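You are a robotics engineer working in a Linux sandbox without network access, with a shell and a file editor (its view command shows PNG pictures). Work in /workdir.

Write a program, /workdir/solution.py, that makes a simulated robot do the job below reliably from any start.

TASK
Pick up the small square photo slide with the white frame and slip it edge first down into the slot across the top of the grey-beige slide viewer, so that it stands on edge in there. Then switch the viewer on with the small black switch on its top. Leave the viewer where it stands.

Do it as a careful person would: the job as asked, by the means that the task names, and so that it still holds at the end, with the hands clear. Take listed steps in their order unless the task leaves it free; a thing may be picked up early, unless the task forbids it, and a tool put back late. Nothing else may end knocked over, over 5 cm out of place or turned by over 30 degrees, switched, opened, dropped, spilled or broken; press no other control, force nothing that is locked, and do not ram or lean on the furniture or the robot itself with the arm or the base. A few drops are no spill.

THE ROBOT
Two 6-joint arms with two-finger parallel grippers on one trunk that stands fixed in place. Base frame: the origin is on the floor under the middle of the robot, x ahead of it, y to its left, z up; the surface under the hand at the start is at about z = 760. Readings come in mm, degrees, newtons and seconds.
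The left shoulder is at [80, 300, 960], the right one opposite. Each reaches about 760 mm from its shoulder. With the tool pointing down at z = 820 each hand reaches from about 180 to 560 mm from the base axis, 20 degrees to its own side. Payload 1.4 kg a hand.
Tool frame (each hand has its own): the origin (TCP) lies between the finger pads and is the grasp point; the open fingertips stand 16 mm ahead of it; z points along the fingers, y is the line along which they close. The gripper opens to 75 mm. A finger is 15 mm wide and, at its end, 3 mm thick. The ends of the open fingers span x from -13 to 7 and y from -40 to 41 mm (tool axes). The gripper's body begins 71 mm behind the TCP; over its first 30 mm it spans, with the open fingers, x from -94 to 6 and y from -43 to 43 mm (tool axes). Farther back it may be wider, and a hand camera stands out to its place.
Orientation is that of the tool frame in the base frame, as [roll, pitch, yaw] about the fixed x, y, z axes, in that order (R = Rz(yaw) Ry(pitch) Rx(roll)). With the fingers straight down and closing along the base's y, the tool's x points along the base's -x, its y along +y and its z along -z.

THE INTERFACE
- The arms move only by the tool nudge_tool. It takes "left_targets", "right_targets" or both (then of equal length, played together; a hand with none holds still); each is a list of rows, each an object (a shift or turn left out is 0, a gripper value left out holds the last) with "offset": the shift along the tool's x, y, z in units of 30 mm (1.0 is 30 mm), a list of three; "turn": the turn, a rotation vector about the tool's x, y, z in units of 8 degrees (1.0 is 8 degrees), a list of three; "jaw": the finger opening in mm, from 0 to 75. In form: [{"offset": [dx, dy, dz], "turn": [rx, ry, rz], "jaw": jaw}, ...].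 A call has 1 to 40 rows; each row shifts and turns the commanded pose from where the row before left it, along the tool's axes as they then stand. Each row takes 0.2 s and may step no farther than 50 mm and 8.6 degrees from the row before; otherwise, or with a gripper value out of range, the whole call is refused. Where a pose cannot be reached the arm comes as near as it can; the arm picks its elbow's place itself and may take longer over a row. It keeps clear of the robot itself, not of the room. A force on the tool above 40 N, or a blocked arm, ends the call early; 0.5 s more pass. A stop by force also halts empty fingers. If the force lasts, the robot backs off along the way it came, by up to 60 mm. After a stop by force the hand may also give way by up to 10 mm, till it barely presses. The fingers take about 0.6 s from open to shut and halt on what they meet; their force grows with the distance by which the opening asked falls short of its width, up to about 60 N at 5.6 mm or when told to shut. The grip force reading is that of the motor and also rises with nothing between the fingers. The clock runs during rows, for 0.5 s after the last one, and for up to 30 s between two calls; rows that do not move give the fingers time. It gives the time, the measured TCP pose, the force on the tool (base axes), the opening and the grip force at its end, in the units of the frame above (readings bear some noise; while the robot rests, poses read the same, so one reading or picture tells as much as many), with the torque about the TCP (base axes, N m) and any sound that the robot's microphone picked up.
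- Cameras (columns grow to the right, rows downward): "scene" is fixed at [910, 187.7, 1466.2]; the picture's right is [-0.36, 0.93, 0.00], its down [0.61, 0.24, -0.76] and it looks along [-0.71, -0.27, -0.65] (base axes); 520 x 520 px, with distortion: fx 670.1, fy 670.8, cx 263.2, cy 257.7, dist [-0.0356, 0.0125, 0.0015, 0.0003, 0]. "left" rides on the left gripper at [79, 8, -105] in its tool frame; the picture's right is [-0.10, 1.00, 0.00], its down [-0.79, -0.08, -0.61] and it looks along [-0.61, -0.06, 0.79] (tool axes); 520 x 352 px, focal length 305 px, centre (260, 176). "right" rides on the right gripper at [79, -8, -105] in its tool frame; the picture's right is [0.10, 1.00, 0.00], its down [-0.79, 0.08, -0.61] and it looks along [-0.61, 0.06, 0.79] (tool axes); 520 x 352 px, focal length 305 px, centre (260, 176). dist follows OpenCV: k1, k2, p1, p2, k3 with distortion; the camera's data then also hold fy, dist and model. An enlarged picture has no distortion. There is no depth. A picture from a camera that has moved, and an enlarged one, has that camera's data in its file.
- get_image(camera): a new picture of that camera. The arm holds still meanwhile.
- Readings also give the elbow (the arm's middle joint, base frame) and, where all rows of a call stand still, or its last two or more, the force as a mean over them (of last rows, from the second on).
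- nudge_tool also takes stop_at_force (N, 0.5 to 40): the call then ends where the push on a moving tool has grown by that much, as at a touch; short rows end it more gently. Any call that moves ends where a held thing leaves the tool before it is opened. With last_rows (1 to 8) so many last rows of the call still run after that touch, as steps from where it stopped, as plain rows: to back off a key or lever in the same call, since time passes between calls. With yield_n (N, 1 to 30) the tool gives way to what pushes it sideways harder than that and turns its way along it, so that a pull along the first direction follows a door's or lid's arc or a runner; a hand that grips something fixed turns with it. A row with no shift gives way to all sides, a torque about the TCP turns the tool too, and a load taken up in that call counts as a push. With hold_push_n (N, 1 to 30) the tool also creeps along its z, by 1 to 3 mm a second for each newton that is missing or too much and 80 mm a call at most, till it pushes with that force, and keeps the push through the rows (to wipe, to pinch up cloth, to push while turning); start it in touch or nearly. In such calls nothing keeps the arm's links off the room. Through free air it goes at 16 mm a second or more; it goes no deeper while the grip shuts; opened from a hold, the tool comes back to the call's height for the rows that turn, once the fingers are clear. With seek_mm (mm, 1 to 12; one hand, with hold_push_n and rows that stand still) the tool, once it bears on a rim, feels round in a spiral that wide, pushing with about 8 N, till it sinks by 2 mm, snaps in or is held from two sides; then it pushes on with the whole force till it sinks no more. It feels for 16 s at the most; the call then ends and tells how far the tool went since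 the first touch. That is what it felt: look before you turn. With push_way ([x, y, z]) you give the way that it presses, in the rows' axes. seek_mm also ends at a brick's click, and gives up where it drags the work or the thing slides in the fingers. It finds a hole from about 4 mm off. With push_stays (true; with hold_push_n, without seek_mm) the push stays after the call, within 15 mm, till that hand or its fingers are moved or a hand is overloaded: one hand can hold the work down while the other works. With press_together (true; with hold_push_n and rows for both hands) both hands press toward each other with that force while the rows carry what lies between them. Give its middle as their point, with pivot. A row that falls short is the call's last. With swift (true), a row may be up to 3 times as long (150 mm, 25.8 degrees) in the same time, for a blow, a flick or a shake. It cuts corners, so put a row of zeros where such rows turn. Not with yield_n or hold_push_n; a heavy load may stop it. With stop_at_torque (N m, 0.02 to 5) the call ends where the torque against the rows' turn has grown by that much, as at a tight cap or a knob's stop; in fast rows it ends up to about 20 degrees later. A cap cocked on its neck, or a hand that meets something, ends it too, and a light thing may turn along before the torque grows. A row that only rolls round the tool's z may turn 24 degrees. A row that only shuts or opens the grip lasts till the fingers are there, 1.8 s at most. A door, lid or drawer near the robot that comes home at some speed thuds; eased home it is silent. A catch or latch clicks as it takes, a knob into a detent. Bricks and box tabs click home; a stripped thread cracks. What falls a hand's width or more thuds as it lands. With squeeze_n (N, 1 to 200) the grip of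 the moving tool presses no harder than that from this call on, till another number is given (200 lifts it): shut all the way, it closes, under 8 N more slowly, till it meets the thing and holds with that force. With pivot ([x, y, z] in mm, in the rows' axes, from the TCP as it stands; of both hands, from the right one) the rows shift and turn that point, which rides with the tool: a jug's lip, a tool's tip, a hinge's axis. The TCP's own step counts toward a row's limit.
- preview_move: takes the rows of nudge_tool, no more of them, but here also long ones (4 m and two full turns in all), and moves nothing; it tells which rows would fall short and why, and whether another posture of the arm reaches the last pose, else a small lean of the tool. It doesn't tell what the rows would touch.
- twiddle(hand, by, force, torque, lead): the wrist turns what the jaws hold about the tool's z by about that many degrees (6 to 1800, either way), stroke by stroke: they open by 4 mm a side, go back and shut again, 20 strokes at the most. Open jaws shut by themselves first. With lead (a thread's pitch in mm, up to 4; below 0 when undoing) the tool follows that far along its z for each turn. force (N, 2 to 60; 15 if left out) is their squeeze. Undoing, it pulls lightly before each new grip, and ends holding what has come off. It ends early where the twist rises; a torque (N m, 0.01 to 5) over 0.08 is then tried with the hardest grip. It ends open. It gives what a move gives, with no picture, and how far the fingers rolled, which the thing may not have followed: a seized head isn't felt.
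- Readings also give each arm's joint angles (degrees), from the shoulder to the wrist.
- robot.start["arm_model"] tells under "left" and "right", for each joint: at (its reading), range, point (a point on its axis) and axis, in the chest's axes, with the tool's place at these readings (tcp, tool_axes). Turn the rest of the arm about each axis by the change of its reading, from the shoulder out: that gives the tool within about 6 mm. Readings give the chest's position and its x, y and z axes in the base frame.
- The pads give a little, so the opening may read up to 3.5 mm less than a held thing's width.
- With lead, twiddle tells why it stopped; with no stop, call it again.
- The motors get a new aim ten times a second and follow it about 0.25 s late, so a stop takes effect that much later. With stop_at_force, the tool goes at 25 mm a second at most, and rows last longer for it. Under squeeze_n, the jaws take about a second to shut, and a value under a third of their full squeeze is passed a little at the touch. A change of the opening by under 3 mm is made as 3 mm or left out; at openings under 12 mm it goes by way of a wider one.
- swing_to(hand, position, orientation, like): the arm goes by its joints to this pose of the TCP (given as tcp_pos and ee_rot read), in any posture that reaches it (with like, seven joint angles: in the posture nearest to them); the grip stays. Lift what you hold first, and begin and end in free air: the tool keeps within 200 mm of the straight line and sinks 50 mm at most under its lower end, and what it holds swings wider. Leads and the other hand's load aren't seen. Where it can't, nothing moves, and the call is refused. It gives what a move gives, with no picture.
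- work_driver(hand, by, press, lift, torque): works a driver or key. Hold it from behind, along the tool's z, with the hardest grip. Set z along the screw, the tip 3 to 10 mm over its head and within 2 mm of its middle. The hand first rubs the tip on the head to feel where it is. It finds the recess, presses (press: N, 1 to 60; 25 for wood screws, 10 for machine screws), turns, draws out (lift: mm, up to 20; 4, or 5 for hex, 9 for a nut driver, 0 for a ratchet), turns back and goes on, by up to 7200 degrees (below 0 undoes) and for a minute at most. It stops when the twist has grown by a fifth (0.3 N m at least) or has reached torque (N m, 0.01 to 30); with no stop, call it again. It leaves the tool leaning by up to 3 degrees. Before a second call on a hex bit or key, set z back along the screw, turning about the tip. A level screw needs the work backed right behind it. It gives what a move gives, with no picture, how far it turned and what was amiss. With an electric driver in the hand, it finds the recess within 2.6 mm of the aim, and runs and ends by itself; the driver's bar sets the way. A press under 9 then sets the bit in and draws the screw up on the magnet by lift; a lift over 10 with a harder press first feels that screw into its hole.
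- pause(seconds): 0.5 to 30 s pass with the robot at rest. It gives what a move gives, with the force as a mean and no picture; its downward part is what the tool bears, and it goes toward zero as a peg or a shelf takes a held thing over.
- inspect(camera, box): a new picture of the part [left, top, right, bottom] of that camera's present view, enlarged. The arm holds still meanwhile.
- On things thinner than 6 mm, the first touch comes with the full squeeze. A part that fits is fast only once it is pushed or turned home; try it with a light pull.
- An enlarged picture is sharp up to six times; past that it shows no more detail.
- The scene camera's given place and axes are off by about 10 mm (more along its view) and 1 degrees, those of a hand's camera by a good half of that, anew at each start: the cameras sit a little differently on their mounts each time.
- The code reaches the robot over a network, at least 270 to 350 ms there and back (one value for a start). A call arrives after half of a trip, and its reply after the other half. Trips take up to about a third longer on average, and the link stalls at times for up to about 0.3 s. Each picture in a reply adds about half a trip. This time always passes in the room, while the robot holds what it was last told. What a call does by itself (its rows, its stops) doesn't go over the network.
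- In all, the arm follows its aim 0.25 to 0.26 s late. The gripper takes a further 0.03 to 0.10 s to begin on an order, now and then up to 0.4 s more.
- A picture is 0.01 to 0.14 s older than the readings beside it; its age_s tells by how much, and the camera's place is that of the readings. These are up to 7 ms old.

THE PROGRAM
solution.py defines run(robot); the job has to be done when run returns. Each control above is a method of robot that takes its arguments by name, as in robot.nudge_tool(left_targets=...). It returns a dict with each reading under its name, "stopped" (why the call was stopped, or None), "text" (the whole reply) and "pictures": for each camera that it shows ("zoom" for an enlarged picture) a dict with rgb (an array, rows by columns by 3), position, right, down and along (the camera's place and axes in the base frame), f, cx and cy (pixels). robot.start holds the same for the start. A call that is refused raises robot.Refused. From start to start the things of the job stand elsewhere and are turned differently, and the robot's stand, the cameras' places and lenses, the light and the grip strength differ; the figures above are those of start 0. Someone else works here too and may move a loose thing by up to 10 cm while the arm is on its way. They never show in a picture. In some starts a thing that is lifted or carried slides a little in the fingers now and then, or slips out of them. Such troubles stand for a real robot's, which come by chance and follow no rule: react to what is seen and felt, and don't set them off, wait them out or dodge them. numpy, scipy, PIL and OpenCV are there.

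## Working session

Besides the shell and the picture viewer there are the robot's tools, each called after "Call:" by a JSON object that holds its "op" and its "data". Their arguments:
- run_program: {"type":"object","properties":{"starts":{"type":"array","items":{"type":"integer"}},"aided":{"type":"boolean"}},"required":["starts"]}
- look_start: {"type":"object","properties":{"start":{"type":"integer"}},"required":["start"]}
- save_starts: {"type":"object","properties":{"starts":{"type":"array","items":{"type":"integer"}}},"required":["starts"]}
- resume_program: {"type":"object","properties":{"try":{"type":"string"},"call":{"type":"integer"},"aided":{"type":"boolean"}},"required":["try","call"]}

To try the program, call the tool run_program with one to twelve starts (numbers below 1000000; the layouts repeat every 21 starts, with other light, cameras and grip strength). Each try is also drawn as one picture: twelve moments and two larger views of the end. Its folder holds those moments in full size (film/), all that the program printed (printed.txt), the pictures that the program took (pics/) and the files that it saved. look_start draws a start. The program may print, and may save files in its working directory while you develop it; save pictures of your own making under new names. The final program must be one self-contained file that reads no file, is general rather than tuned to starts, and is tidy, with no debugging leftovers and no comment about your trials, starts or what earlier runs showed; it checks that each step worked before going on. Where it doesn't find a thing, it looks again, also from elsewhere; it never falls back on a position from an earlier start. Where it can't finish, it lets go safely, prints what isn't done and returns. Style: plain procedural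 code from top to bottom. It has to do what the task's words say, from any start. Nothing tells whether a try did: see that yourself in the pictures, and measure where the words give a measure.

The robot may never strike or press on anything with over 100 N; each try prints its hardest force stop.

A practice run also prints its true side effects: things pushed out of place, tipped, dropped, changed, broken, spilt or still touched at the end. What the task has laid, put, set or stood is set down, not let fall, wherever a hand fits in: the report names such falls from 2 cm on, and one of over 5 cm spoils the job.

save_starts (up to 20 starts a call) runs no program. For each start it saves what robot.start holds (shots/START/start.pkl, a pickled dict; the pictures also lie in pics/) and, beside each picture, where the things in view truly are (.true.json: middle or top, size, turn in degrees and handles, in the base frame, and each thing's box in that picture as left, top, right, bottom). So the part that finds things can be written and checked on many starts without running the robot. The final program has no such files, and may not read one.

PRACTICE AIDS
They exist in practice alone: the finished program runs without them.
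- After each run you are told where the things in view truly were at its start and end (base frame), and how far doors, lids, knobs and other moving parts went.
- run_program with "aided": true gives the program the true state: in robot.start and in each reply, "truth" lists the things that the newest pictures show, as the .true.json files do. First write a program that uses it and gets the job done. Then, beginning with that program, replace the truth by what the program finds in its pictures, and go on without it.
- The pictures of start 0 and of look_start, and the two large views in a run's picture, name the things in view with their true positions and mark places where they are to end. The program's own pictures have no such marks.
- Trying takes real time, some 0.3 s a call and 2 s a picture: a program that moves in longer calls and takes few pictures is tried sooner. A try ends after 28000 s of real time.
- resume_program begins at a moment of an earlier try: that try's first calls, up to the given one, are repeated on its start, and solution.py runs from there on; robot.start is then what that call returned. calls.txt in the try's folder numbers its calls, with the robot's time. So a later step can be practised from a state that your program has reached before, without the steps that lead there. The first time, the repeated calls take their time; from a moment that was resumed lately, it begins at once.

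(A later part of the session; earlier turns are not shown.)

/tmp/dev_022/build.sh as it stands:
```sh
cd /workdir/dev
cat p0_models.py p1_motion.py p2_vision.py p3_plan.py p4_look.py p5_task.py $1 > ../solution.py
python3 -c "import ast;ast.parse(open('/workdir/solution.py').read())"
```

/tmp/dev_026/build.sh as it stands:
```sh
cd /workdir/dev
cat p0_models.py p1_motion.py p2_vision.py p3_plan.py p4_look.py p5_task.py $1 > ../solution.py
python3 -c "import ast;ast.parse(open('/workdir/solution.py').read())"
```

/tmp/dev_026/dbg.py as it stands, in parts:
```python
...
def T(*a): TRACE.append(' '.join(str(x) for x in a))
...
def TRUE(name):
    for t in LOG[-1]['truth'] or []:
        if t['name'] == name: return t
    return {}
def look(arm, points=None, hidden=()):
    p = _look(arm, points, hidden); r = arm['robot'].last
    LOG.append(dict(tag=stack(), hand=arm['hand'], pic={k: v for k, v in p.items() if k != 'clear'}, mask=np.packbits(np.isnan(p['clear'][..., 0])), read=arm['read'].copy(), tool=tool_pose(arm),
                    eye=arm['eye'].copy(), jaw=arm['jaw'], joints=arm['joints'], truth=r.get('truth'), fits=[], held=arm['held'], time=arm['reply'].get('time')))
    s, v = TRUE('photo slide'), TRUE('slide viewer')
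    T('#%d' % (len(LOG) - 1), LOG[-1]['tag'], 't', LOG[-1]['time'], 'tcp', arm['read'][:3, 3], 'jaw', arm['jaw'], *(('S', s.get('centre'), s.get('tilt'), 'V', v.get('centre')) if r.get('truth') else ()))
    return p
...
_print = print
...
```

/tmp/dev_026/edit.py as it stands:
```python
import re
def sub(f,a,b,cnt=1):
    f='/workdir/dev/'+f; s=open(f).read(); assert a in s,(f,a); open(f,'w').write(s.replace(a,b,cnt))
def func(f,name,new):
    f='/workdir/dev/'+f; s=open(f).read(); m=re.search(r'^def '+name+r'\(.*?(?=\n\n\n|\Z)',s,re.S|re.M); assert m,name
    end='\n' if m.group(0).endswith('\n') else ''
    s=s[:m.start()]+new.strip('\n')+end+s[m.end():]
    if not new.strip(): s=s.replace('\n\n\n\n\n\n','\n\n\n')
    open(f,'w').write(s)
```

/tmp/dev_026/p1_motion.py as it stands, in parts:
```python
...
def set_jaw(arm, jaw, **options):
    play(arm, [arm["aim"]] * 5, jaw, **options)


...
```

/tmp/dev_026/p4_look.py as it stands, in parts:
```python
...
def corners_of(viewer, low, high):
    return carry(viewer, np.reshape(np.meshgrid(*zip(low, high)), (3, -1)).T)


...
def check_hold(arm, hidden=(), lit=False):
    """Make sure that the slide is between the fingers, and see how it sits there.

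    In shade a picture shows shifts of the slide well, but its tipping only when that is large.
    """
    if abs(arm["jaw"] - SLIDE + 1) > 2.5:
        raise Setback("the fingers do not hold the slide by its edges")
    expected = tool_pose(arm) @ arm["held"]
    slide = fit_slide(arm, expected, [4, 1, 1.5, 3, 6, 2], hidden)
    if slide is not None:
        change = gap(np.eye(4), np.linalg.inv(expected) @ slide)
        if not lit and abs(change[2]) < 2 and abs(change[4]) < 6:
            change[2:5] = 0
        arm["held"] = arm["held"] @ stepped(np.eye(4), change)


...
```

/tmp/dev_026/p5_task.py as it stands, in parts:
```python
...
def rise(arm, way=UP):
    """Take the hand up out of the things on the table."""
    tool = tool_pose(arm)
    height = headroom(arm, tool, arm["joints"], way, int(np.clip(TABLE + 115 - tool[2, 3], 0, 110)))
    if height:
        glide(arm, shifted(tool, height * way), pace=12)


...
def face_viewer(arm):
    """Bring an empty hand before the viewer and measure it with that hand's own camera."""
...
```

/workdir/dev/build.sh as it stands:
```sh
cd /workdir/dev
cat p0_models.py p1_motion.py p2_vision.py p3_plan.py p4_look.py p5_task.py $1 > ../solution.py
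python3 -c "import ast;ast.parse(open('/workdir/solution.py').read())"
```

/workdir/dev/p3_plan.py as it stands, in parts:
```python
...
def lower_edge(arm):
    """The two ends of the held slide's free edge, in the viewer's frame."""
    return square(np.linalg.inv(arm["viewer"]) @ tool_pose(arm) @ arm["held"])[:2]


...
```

```bash
cd /workdir && for s in 026_start70 026_start73 025_start63; do echo == $s; grep -A1 -E "^#.*(present|enter_slot)" runs/$s/trace.txt | grep -v "^--" | cut -c1-165 | sed -e 's/tcp.*S /S /' | tail -14; grep EDGE runs/$s/trace.txt; done
```

```text
== 026_start70
#20 present.track_viewer t 102.5 S [504.0, 20.0, 855.0] 88 V [543.0, 20.0, 802.0]
      [0.86] [525.6  20.3 760.8] -1.2 tilt [-0.7 -0.8] trust 0.8 edge [-18.9  -0.7  70.4] rot [-0.9  1.4 -0.8]
#21 enter_slot.check_hold t 108.0 S [517.0, 22.0, 842.0] 91 V [543.0, 20.0, 802.0]
      [1.0, 0.41] held change [-0.  0.  0.  0.  0.  0.] raw [ 0.   0.4 -3.5]
#22 enter_slot.track_viewer t 108.0 S [517.0, 22.0, 842.0] 91 V [543.0, 20.0, 802.0]
      [0.84] [526.2  18.7 759.9] -1.3 tilt [-0.8 -0.4] trust 0.5 edge [-4.3  1.5 57.4] rot [-0.2 -1.7  0.1]
#23 enter_slot.check_hold t 111.6 S [522.0, 20.0, 839.0] 91 V [543.0, 20.0, 802.0]
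      [1.0, 0.41] held change [ 0.  0.  0. -0.  0.  0.] raw [ 0.   0.5 -3.5]
#24 enter_slot.track_viewer t 111.6 S [522.0, 20.0, 839.0] 91 V [543.0, 20.0, 802.0]
      [0.86] [525.6  19.4 760.1] -1.5 tilt [-0.9 -0.3] trust 0.5 edge [ 1.5 -0.3 54.1] rot [-0.  -2.   0.4]
#25 enter_slot.check_hold t 114.7 S [522.0, 18.0, 824.0] 91 V [544.0, 20.0, 802.0]
      [1.0, 0.38] held change [-0.3  0.   0.4 -0.5 -7.2  0.3] raw [ 0.4 -0.5 -7.2]
#26 enter_slot.track_viewer t 114.7 S [522.0, 18.0, 824.0] 91 V [544.0, 20.0, 802.0]
      [0.94] [524.9  21.2 759.9] -1.9 tilt [-0.9 -0.2] trust 0.5 edge [-3.  -2.6 39.4] rot [-0.8  5.5  1.1]
      EDGE est -4.3 1.5 57.4 true -3.1 2.0 57.0
      EDGE est 1.5 -0.3 54.1 true 1.9 0.0 54.0
      EDGE est -3.0 -2.6 39.4 true 0.9 -2.0 39.0
== 026_start73
#23 present.track_viewer t 96.0 S [457.0, 22.0, 854.0] 90 V [496.0, 22.0, 802.0]
      [0.9] [474.5  25.4 764.2] -1.0 tilt [-1.3 -0.6] trust 0.8 edge [-16.6  -0.8  69.8] rot [-0.7  0.2 -1.3]
#24 enter_slot.check_hold t 100.8 S [469.0, 24.0, 843.0] 92 V [496.0, 22.0, 802.0]
      [0.97, 0.45] held change [-0. -0.  0. -0.  0. -0.] raw [-0.2  0.2 -1.8]
#25 enter_slot.track_viewer t 100.8 S [469.0, 24.0, 843.0] 92 V [496.0, 22.0, 802.0]
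      [0.91] [475.2  22.8 762.9] -1.5 tilt [-1.4 -0.6] trust 0.5 edge [-3.9  2.3 58.8] rot [-0.  -2.1  0.6]
#26 enter_slot.check_hold t 104.1 S [473.0, 21.0, 838.0] 92 V [496.0, 22.0, 802.0]
      [0.97, 0.41] held change [-0.  0.  0. -0.  0.  0.] raw [-0.2  0.3 -2. ]
#27 enter_slot.track_viewer t 104.1 S [473.0, 21.0, 838.0] 92 V [496.0, 22.0, 802.0]
      [0.93] [476.1  24.  763.7] -2.5 tilt [-1.3 -0.5] trust 0.5 edge [ 0.2 -1.  53.5] rot [ 0.2 -2.2  1. ]
#28 enter_slot.check_hold t 107.1 S [474.0, 20.0, 822.0] 92 V [496.0, 22.0, 802.0]
      [1.0, 0.37] held change [-0.1 -0.   0.4 -1.8 -7.7  0.1] raw [ 0.4 -1.8 -7.7]
#29 enter_slot.track_viewer t 107.1 S [474.0, 20.0, 822.0] 92 V [496.0, 22.0, 802.0]
      [0.79] [474.2  25.7 763.8] -1.5 tilt [-1.4 -0.5] trust 0.5 edge [-2.5 -2.4 37.7] rot [-0.5  6.2  0.9]
      EDGE est -3.9 2.3 58.8 true -3.6 2.0 58.0
      EDGE est 0.2 -1.0 53.5 true 0.4 -1.0 53.0
      EDGE est -2.5 -2.4 37.7 true 1.4 -2.0 37.0
== 025_start63
#23 present.track_viewer t 136.1 S [459.0, 72.0, 851.0] 87 V [493.0, 70.0, 802.0]
      [0.92] [458.9  88.8 781.5] -1.0 tilt [-5.9  2.5] trust 0.8 edge [-12.8   0.5  66. ] rot [-1.3  1.3 -1. ]
#24 enter_slot.check_hold t 142.0 S [467.0, 74.0, 844.0] 91 V [493.0, 70.0, 802.0]
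      [0.42, 1.0] held change [-0.   0.   0.   0.   0.   0.1] raw [-0.6 -0.4 -3.4]
#25 enter_slot.track_viewer t 142.0 S [467.0, 73.0, 844.0] 91 V [493.0, 70.0, 802.0]
      [0.95] [460.3  86.  781.7] -2.0 tilt [-6.   2.7] trust 0.5 edge [-4.2  2.8 59.3] rot [ 0.1 -2.   1.2]
#26 enter_slot.check_hold t 145.7 S [473.0, 70.0, 839.0] 91 V [494.0, 70.0, 802.0]
      [0.42, 1.0] held change [-0. -0.  0.  0.  0. -0.] raw [-0.5 -0.3 -3.5]
#27 enter_slot.track_viewer t 145.7 S [473.0, 70.0, 839.0] 91 V [494.0, 70.0, 802.0]
      [0.91] [459.8  87.4 781.7] -2.7 tilt [-5.9  2.9] trust 0.5 edge [ 1.1 -0.8 54. ] rot [-0.1 -1.7  0.8]
#28 enter_slot.check_hold t 148.8 S [473.0, 69.0, 826.0] 91 V [495.0, 70.0, 802.0]
      [0.44, 1.0] held change [0. 0. 0. 0. 0. 0.] raw [ 0.2  0.4 -5.8]
#29 enter_slot.track_viewer t 148.8 S [473.0, 69.0, 826.0] 91 V [495.0, 70.0, 802.0]
      [0.8] [458.7  88.5 781.2] -2.2 tilt [-5.9  2.9] trust 0.5 edge [ 1.7 -1.5 40.6] rot [ 0.1 -2.  -0.4]
      EDGE est -4.2 2.8 59.3 true -3.1 3.0 59.0
      EDGE est 1.1 -0.8 54.0 true 1.9 0.0 54.0
      EDGE est 1.7 -1.5 40.6 true 0.9 -1.0 41.0
```

```bash
cd /workdir && python3 - <<'EOF'
exec(open('/workdir/dev/edit.py').read())
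sub('p4_look.py','abs(change[4]) < 6','abs(change[4]) < 9')
EOF
cp dev/dbg.py dev/dbg_drop.py && cat >> dev/dbg_drop.py <<'EOF'
_ch2, COUNT = check_hold, [0]
def check_hold(arm, hidden=(), lit=False):
    if not lit:
        COUNT[0] += 1
        if COUNT[0] == 1 + int(round(arm['robot'].start['left_tcp_pos'][0] * 10)) % 3:
            T('DROP', COUNT[0], lower_edge(arm).mean(0)); _print('drop at', COUNT[0], lower_edge(arm).mean(0))
            set_jaw(arm, 58); arm['held'] = None; rise(arm); face_viewer(arm)
            s, v = TRUE('photo slide'), TRUE('slide viewer')
            _print('lands', s and (np.subtract(s['centre'], v['centre']) + [22.5, 0, 42], s['tilt'], s['yaw']))
            look(arm, corners_of(arm['viewer'], (-90, -60, 0), (40, 60, 90)))
            raise SystemError
    return _ch2(arm, hidden, lit)
_run2 = run
def run(robot):
    try: _run2(robot)
    except SystemError: pass
EOF
sh dev/build.sh dbg_drop.py
```

```text
(no output)
```

Call:
{"op": "run_program", "data": {"starts": [2,3,6,8,12,29], "aided": true}}

```text
start 2: the program ran to its end; ended at 57 s after 31 calls; force stops 0; side effects: slide is still touched; slide was dropped, not set down; picture: runs/028_start2/film.png
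truly, at the start (base frame, mm): photo slide middle [340.0, 4.0, 761.0], turned 9.0 degrees; slide viewer slot top [421.0, 20.0, 782.0], turned 90.0 degrees; slide viewer switch middle [469.0, 45.0, 849.0], turned to -0.0 degrees (shut 0.0, open 24.0); battery tester button middle [620.0, 330.0, 784.0], slid to -0.0 (shut 0.0, open 2.0); rechargeable battery middle [630.0, 270.0, 767.0], turned 90.0 degrees; rechargeable battery middle [630.0, 230.0, 767.0], turned -105.0 degrees; battery tester middle [640.0, 350.0, 773.0], turned -90.0 degrees; slide viewer middle [443.0, 20.0, 802.0], turned 90.0 degrees; counting money jar middle [705.0, -370.0, 830.0], turned -90.0 degrees; coin middle [585.0, -532.0, 761.0], turned -30.0 degrees; lever nutcracker middle [650.0, 630.0, 794.0], turned -90.0 degrees
truly, at the end (base frame, mm): photo slide middle [88.0, -4.0, 165.0], turned -175.0 degrees; slide viewer slot top [421.0, 20.0, 782.0], turned 90.0 degrees; slide viewer switch middle [469.0, 45.0, 849.0], turned to -0.0 degrees (shut 0.0, open 24.0); slide viewer middle [443.0, 20.0, 802.0], turned 90.0 degrees; tin of metal polish middle [410.0, -640.0, 771.0], turned -90.0 degrees; coin middle [590.0, -460.0, 761.0], turned -30.0 degrees; coin middle [595.0, -496.0, 761.0], turned -30.0 degrees; coin middle [630.0, -460.0, 761.0], turned -30.0 degrees; rechargeable battery middle [630.0, 230.0, 767.0], turned -105.0 degrees; coin middle [638.0, -496.0, 761.0], turned -30.0 degrees; rechargeable battery middle [630.0, 270.0, 767.0], turned 90.0 degrees; coin middle [671.0, -460.0, 761.0], turned -30.0 degrees; counting money jar middle [705.0, -370.0, 830.0], turned -90.0 degrees; coin middle [680.0, -496.0, 761.0], turned -30.0 degrees; battery tester button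 middle [620.0, 330.0, 784.0], slid to -0.0 (shut 0.0, open 2.0)
truly, parts that move: slide viewer switch turns from 0 (shut) to 24 (open) degrees: -0 at the start, -0 to -0 on the way, -0 at the end; battery tester button slides from 0 (shut) to 2 (open) mm: -0 at the start, -0 to -0 on the way, -0 at the end; money jar lid turns from 0 (shut) to 110 (open) degrees: -0 at the start, -0 to -0 on the way, -0 at the end; money jar zero button slides from 0 (shut) to 2 (open) mm: -0 at the start, -0 to -0 on the way, -0 at the end
drop at 1 [-42.2   1.6  98.5]
lands (array([-332.5,  -24. , -595. ]), 90, -174.0)

start 3: the program ran to its end; ended at 58 s after 37 calls; force stops 0; side effects: none; picture: runs/028_start3/film.png
truly, at the start (base frame, mm): photo slide middle [444.0, -229.0, 761.0], turned -96.0 degrees; slide viewer switch middle [469.0, 45.0, 849.0], turned to -0.0 degrees (shut 0.0, open 24.0); battery tester button middle [620.0, 330.0, 784.0], slid to -0.0 (shut 0.0, open 2.0); rechargeable battery middle [630.0, 270.0, 767.0], turned 90.0 degrees; rechargeable battery middle [630.0, 230.0, 767.0], turned -105.0 degrees; battery tester middle [640.0, 350.0, 773.0], turned -90.0 degrees; coin middle [590.0, -460.0, 761.0], turned -30.0 degrees; slide viewer middle [443.0, 20.0, 802.0], turned 90.0 degrees; coin middle [595.0, -496.0, 761.0], turned -30.0 degrees; coin middle [630.0, -460.0, 761.0], turned -30.0 degrees; money jar lid middle [699.0, -370.0, 898.0], turned to -0.0 degrees (shut 0.0, open 110.0); counting money jar middle [705.0, -370.0, 830.0], turned -90.0 degrees; coin middle [585.0, -532.0, 761.0], turned -30.0 degrees; coin middle [638.0, -496.0, 761.0], turned -30.0 degrees; coin middle [671.0, -460.0, 761.0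], turned -30.0 degrees; coin middle [629.0, -532.0, 761.0], turned -30.0 degrees
truly, at the end (base frame, mm): photo slide middle [421.0, 16.0, 835.0], turned 2.0 degrees; slide viewer slot top [421.0, 20.0, 782.0], turned 90.0 degrees; slide viewer switch middle [469.0, 45.0, 849.0], turned to -0.0 degrees (shut 0.0, open 24.0); slide viewer middle [443.0, 20.0, 802.0], turned 90.0 degrees; battery tester button middle [620.0, 330.0, 784.0], slid to -0.0 (shut 0.0, open 2.0); battery tester middle [640.0, 350.0, 773.0], turned -90.0 degrees; rechargeable battery middle [630.0, 230.0, 767.0], turned -105.0 degrees; rechargeable battery middle [630.0, 270.0, 767.0], turned 90.0 degrees
truly, parts that move: slide viewer switch turns from 0 (shut) to 24 (open) degrees: -0 at the start, -0 to -0 on the way, -0 at the end; battery tester button slides from 0 (shut) to 2 (open) mm: -0 at the start, -0 to -0 on the way, -0 at the end; money jar lid turns from 0 (shut) to 110 (open) degrees: -0 at the start, -0 to -0 on the way, -0 at the end
drop at 3 [-3.9 -1.  56.2]
lands (array([ 0.5, -4. , 75. ]), 82, 2.0)

start 6: the program ran to its end; ended at 61 s after 38 calls; force stops 0; side effects: none; picture: runs/028_start6/film.png
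truly, at the start (base frame, mm): photo slide middle [378.0, -96.0, 761.0], turned 138.0 degrees; slide viewer slot top [471.0, 70.0, 782.0], turned 90.0 degrees; slide viewer switch middle [519.0, 95.0, 849.0], turned to -0.0 degrees (shut 0.0, open 24.0); slide viewer middle [493.0, 70.0, 802.0], turned 90.0 degrees; coin middle [640.0, -410.0, 761.0], turned -30.0 degrees; rechargeable battery middle [680.0, 280.0, 767.0], turned -105.0 degrees; rechargeable battery middle [680.0, 320.0, 767.0], turned 90.0 degrees; coin middle [645.0, -446.0, 761.0], turned -30.0 degrees; coin middle [635.0, -482.0, 761.0], turned -30.0 degrees; battery tester middle [690.0, 400.0, 773.0], turned -90.0 degrees; coin middle [680.0, -410.0, 761.0], turned -30.0 degrees; coin middle [688.0, -446.0, 761.0], turned -30.0 degrees; money jar lid middle [749.0, -320.0, 898.0], turned to -0.0 degrees (shut 0.0, open 110.0); coin middle [679.0, -482.0, 761.0], turned -30.0 degrees; counting money jar middle [755.0, -320.0, 830.0], turned -90.0 degrees; coin middle [721.0, -410.0, 761.0], turned -30.0 degrees
truly, at the end (base frame, mm): photo slide middle [469.0, 71.0, 807.0], turned -179.0 degrees; slide viewer slot top [471.0, 70.0, 782.0], turned 90.0 degrees; slide viewer switch middle [519.0, 95.0, 849.0], turned to -0.0 degrees (shut 0.0, open 24.0); slide viewer middle [493.0, 70.0, 802.0], turned 90.0 degrees; rechargeable battery middle [680.0, 280.0, 767.0], turned -105.0 degrees; battery tester button middle [670.0, 380.0, 784.0], slid to -0.0 (shut 0.0, open 2.0); rechargeable battery middle [680.0, 320.0, 767.0], turned 90.0 degrees; battery tester middle [690.0, 400.0, 773.0], turned -90.0 degrees
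truly, parts that move: slide viewer switch turns from 0 (shut) to 24 (open) degrees: -0 at the start, -0 to -0 on the way, -0 at the end; money jar lid turns from 0 (shut) to 110 (open) degrees: -0 at the start, -0 to -0 on the way, -0 at the end; battery tester button slides from 0 (shut) to 2 (open) mm: -0 at the start, -0 to -0 on the way, -0 at the end
drop at 3 [-4.  -0.5 56. ]
lands (array([-1.5,  1. , 47. ]), 95, -179.0)

start 8: the program ran to its end; ended at 60 s after 39 calls; force stops 0; side effects: none; picture: runs/028_start8/film.png
truly, at the start (base frame, mm): photo slide middle [328.0, -35.0, 761.0], turned -34.0 degrees; slide viewer slot top [421.0, 20.0, 782.0], turned 90.0 degrees; slide viewer switch middle [469.0, 45.0, 849.0], turned to -0.0 degrees (shut 0.0, open 24.0); battery tester button middle [620.0, 330.0, 784.0], slid to -0.0 (shut 0.0, open 2.0); rechargeable battery middle [630.0, 270.0, 767.0], turned 90.0 degrees; rechargeable battery middle [630.0, 230.0, 767.0], turned -105.0 degrees; battery tester middle [640.0, 350.0, 773.0], turned -90.0 degrees; coin middle [590.0, -460.0, 761.0], turned -30.0 degrees; slide viewer middle [443.0, 20.0, 802.0], turned 90.0 degrees; coin middle [595.0, -496.0, 761.0], turned -30.0 degrees; money jar lid middle [699.0, -370.0, 898.0], turned to -0.0 degrees (shut 0.0, open 110.0); counting money jar middle [705.0, -370.0, 830.0], turned -90.0 degrees; coin middle [585.0, -532.0, 761.0], turned -30.0 degrees; coin middle [671.0, -460.0, 761.0], turned -30.0 degrees; money jar zero button middle [730.0, -370.0, 909.0], slid to -0.0 (shut 0.0, open 2.0); coin middle [629.0, -532.0, 761.0], turned -30.0 degrees
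truly, at the end (base frame, mm): photo slide middle [421.0, 20.0, 835.0], turned 180.0 degrees; slide viewer slot top [421.0, 20.0, 782.0], turned 90.0 degrees; slide viewer switch middle [469.0, 45.0, 849.0], turned to -0.0 degrees (shut 0.0, open 24.0); slide viewer middle [443.0, 20.0, 802.0], turned 90.0 degrees; battery tester button middle [620.0, 330.0, 784.0], slid to -0.0 (shut 0.0, open 2.0); battery tester middle [640.0, 350.0, 773.0], turned -90.0 degrees; rechargeable battery middle [630.0, 230.0, 767.0], turned -105.0 degrees; rechargeable battery middle [630.0, 270.0, 767.0], turned 90.0 degrees
truly, parts that move: slide viewer switch turns from 0 (shut) to 24 (open) degrees: -0 at the start, -0 to -0 on the way, -0 at the end; battery tester button slides from 0 (shut) to 2 (open) mm: -0 at the start, -0 to -0 on the way, -0 at the end; money jar lid turns from 0 (shut) to 110 (open) degrees: -0 at the start, -0 to -0 on the way, -0 at the end; money jar zero button slides from 0 (shut) to 2 (open) mm: -0 at the start, -0 to -0 on the way, -0 at the end
drop at 3 [-2.6  0.2 57.3]
lands (array([ 0.5,  0. , 75. ]), 82, 180.0)

start 12: the program ran to its end; ended at 87 s after 54 calls; force stops 0; side effects: slide on the floor; picture: runs/028_start12/film.png
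truly, at the start (base frame, mm): photo slide middle [516.0, -213.0, 761.0], turned -83.0 degrees; slide viewer slot top [471.0, -30.0, 782.0], turned 90.0 degrees; slide viewer switch middle [519.0, -5.0, 849.0], turned to -0.0 degrees (shut 0.0, open 24.0); battery tester button middle [670.0, 280.0, 784.0], slid to -0.0 (shut 0.0, open 2.0); slide viewer middle [493.0, -30.0, 802.0], turned 90.0 degrees; battery tester middle [690.0, 300.0, 773.0], turned -90.0 degrees; rechargeable battery middle [680.0, 220.0, 767.0], turned 90.0 degrees; rechargeable battery middle [680.0, 180.0, 767.0], turned -105.0 degrees; coin middle [640.0, -510.0, 761.0], turned -30.0 degrees; coin middle [645.0, -546.0, 761.0], turned -30.0 degrees; money jar lid middle [749.0, -420.0, 898.0], turned to -0.0 degrees (shut 0.0, open 110.0); coin middle [680.0, -510.0, 761.0], turned -30.0 degrees; counting money jar middle [755.0, -420.0, 830.0], turned -90.0 degrees; coin middle [635.0, -582.0, 761.0], turned -30.0 degrees; coin middle [688.0, -546.0, 761.0], turned -30.0 degrees; money jar zero button middle [780.0, -420.0, 909.0], slid to -0.0 (shut 0.0, open 2.0)
truly, at the end (base frame, mm): slide viewer slot top [471.0, -30.0, 782.0], turned 90.0 degrees; slide viewer switch middle [519.0, -5.0, 849.0], turned to -0.0 degrees (shut 0.0, open 24.0); slide viewer middle [493.0, -30.0, 802.0], turned 90.0 degrees; rechargeable battery middle [680.0, 180.0, 767.0], turned -105.0 degrees; rechargeable battery middle [680.0, 220.0, 767.0], turned 90.0 degrees; battery tester button middle [670.0, 280.0, 784.0], slid to -0.0 (shut 0.0, open 2.0); battery tester middle [690.0, 300.0, 773.0], turned -90.0 degrees
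truly, parts that move: slide viewer switch turns from 0 (shut) to 24 (open) degrees: -0 at the start, -0 to -0 on the way, -0 at the end; battery tester button slides from 0 (shut) to 2 (open) mm: -0 at the start, -0 to -0 on the way, -0 at the end; money jar lid turns from 0 (shut) to 110 (open) degrees: -0 at the start, -0 to -0 on the way, -0 at the end; money jar zero button slides from 0 (shut) to 2 (open) mm: -0 at the start, -0 to -0 on the way, -0 at the end
Looking again: stopped in row 7 (right hand): the held thing left the tool; the commanded pose is now the measured one
drop at 1 [-38.4  -0.4 101.4]
lands (array([-122.5,   21. , -759. ]), 0, -56.0)

start 29: the program ran to its end; ended at 49 s after 29 calls; force stops 0; side effects: slide on the floor; picture: runs/028_start29/film.png
truly, at the start (base frame, mm): photo slide middle [328.0, -35.0, 761.0], turned -34.0 degrees; slide viewer switch middle [469.0, 45.0, 849.0], turned to -0.0 degrees (shut 0.0, open 24.0); battery tester button middle [620.0, 330.0, 784.0], slid to -0.0 (shut 0.0, open 2.0); rechargeable battery middle [630.0, 270.0, 767.0], turned 90.0 degrees; rechargeable battery middle [630.0, 230.0, 767.0], turned -105.0 degrees; battery tester middle [640.0, 350.0, 773.0], turned -90.0 degrees; coin middle [590.0, -460.0, 761.0], turned -30.0 degrees; slide viewer middle [443.0, 20.0, 802.0], turned 90.0 degrees; coin middle [595.0, -496.0, 761.0], turned -30.0 degrees; counting money jar middle [705.0, -370.0, 830.0], turned -90.0 degrees; coin middle [585.0, -532.0, 761.0], turned -30.0 degrees; coin middle [638.0, -496.0, 761.0], turned -30.0 degrees; coin middle [629.0, -532.0, 761.0], turned -30.0 degrees; coin middle [672.0, -532.0, 761.0], turned -30.0 degrees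; lever nutcracker middle [650.0, 630.0, 794.0], turned -90.0 degrees
truly, at the end (base frame, mm): slide viewer slot top [421.0, 20.0, 782.0], turned 90.0 degrees; slide viewer switch middle [469.0, 45.0, 849.0], turned to -0.0 degrees (shut 0.0, open 24.0); slide viewer middle [443.0, 20.0, 802.0], turned 90.0 degrees; battery tester button middle [620.0, 330.0, 784.0], slid to -0.0 (shut 0.0, open 2.0); battery tester middle [640.0, 350.0, 773.0], turned -90.0 degrees; rechargeable battery middle [630.0, 230.0, 767.0], turned -105.0 degrees; rechargeable battery middle [630.0, 270.0, 767.0], turned 90.0 degrees
truly, parts that move: slide viewer switch turns from 0 (shut) to 24 (open) degrees: -0 at the start, -0 to -0 on the way, -0 at the end; battery tester button slides from 0 (shut) to 2 (open) mm: -0 at the start, -0 to -0 on the way, -0 at the end; money jar lid turns from 0 (shut) to 110 (open) degrees: -0 at the start, -0 to -0 on the way, -0 at the end
drop at 1 [-42.1   0.8 101. ]
lands {}
```

```bash
cd /workdir && sh dev/build.sh dbg.py; for d in runs/0[12]*; do [ -f $d/trace.txt ] && grep -q "held thing left" $d/trace.txt && { echo == $d; grep -B4 -A3 "^STOP.*held thing left" $d/trace.txt | grep -E "^#|^STOP" | sed -e 's/; the commanded pose is now the measured one//' -e 's/ V \[.*//' | cut -c1-150; }; done; grep -l "held thing left" runs/*/printed.txt; ls runs | wc -l
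```

```text
== runs/022_start52
#8 pick t 46.7 tcp [ 388.3 -218.2  780.2] jaw 66.0 S [386.0, -235.0, 761.0] 0
#9 pick.check_hold t 50.3 tcp [ 389.7 -219.1  780. ] jaw 49.0 S [389.0, -236.0, 762.0] 0
STOP pick stopped in row 8 (right hand): the held thing left the tool t 55.0 [ 389.5 -218.1  872.5] 37.2
#10 survey t 61.1 tcp [328.1  14.4 927.5] jaw 75.0 S [386.0, -232.0, 761.0] 0
== runs/022_start55
#20 pick.check_hold t 96.6 tcp [ 402.3 -226.3  778. ] jaw 49.0 S [392.0, -210.0, 762.0] 0
#21 pick.check_hold t 101.5 tcp [ 401.5 -226.8  884.3] jaw 49.0 S [390.0, -209.0, 864.0] 4
STOP present stopped in row 14 (right hand): the held thing left the tool t 106.9 [382.4  21.4 966.1] 14.0
#22 survey t 108.8 tcp [328.6  16.7 929. ] jaw 75.0 S [310.0, 65.0, 761.0] 0
== runs/023_start51
#14 pick t 71.7 tcp [ 483.2 -196.9  787.3] jaw 67.0 S [479.0, -174.0, 761.0] 0
#15 pick.check_hold t 75.4 tcp [ 484.8 -195.4  786.9] jaw 49.0 S [483.0, -171.0, 761.0] 0
STOP pick stopped in row 6 (right hand): the held thing left the tool t 79.9 [ 478.9 -194.5  842.6] 29.4
#16 survey t 86.2 tcp [329.5  16.  931.3] jaw 74.7 S [479.0, -168.0, 761.0] 0
#22 pick t 107.1 tcp [ 482.8 -190.5  788.7] jaw 66.7 S [479.0, -168.0, 761.0] 0
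#23 pick.check_hold t 110.4 tcp [ 483.5 -188.2  788.2] jaw 49.0 S [483.0, -165.0, 761.0] 0
STOP pick stopped in row 5 (right hand): the held thing left the tool t 114.8 [ 477.  -189.3  845.1] 29.4
#24 survey t 121.2 tcp [330.   15.7 928.8] jaw 75.0 S [480.0, -162.0, 761.0] 0
== runs/024_start51
#20 pick t 106.9 tcp [ 558.1 -331.2  787.5] jaw 67.0 S [559.0, -303.0, 761.0] 0
#21 pick.check_hold t 110.1 tcp [ 558.5 -331.2  786.9] jaw 49.0 S [563.0, -302.0, 762.0] 0
STOP pick stopped in row 5 (right hand): the held thing left the tool t 114.5 [ 553.3 -330.8  848. ] 27.0
#22 survey t 119.8 tcp [329.8  17.1 935.2] jaw 75.0 S [561.0, -300.0, 761.0] 0
== runs/028_start12
#5 pick t 26.9 tcp [ 519.1 -233.   778.6] jaw 66.0 S [516.0, -213.0, 761.0] 0
#6 pick.check_hold t 30.8 tcp [ 521.2 -232.7  778.2] jaw 49.2 S [519.0, -212.0, 762.0] 0
STOP pick stopped in row 7 (right hand): the held thing left the tool t 35.9 [ 518.2 -232.1  857.8] 28.6
#7 survey t 41.4 tcp [328.   19.1 935.8] jaw 74.9 S [513.0, -208.0, 761.0] 0
runs/012_start4/printed.txt
runs/022_start52/printed.txt
runs/022_start55/printed.txt
runs/023_start51/printed.txt
runs/024_start51/printed.txt
runs/028_start12/printed.txt
81
```

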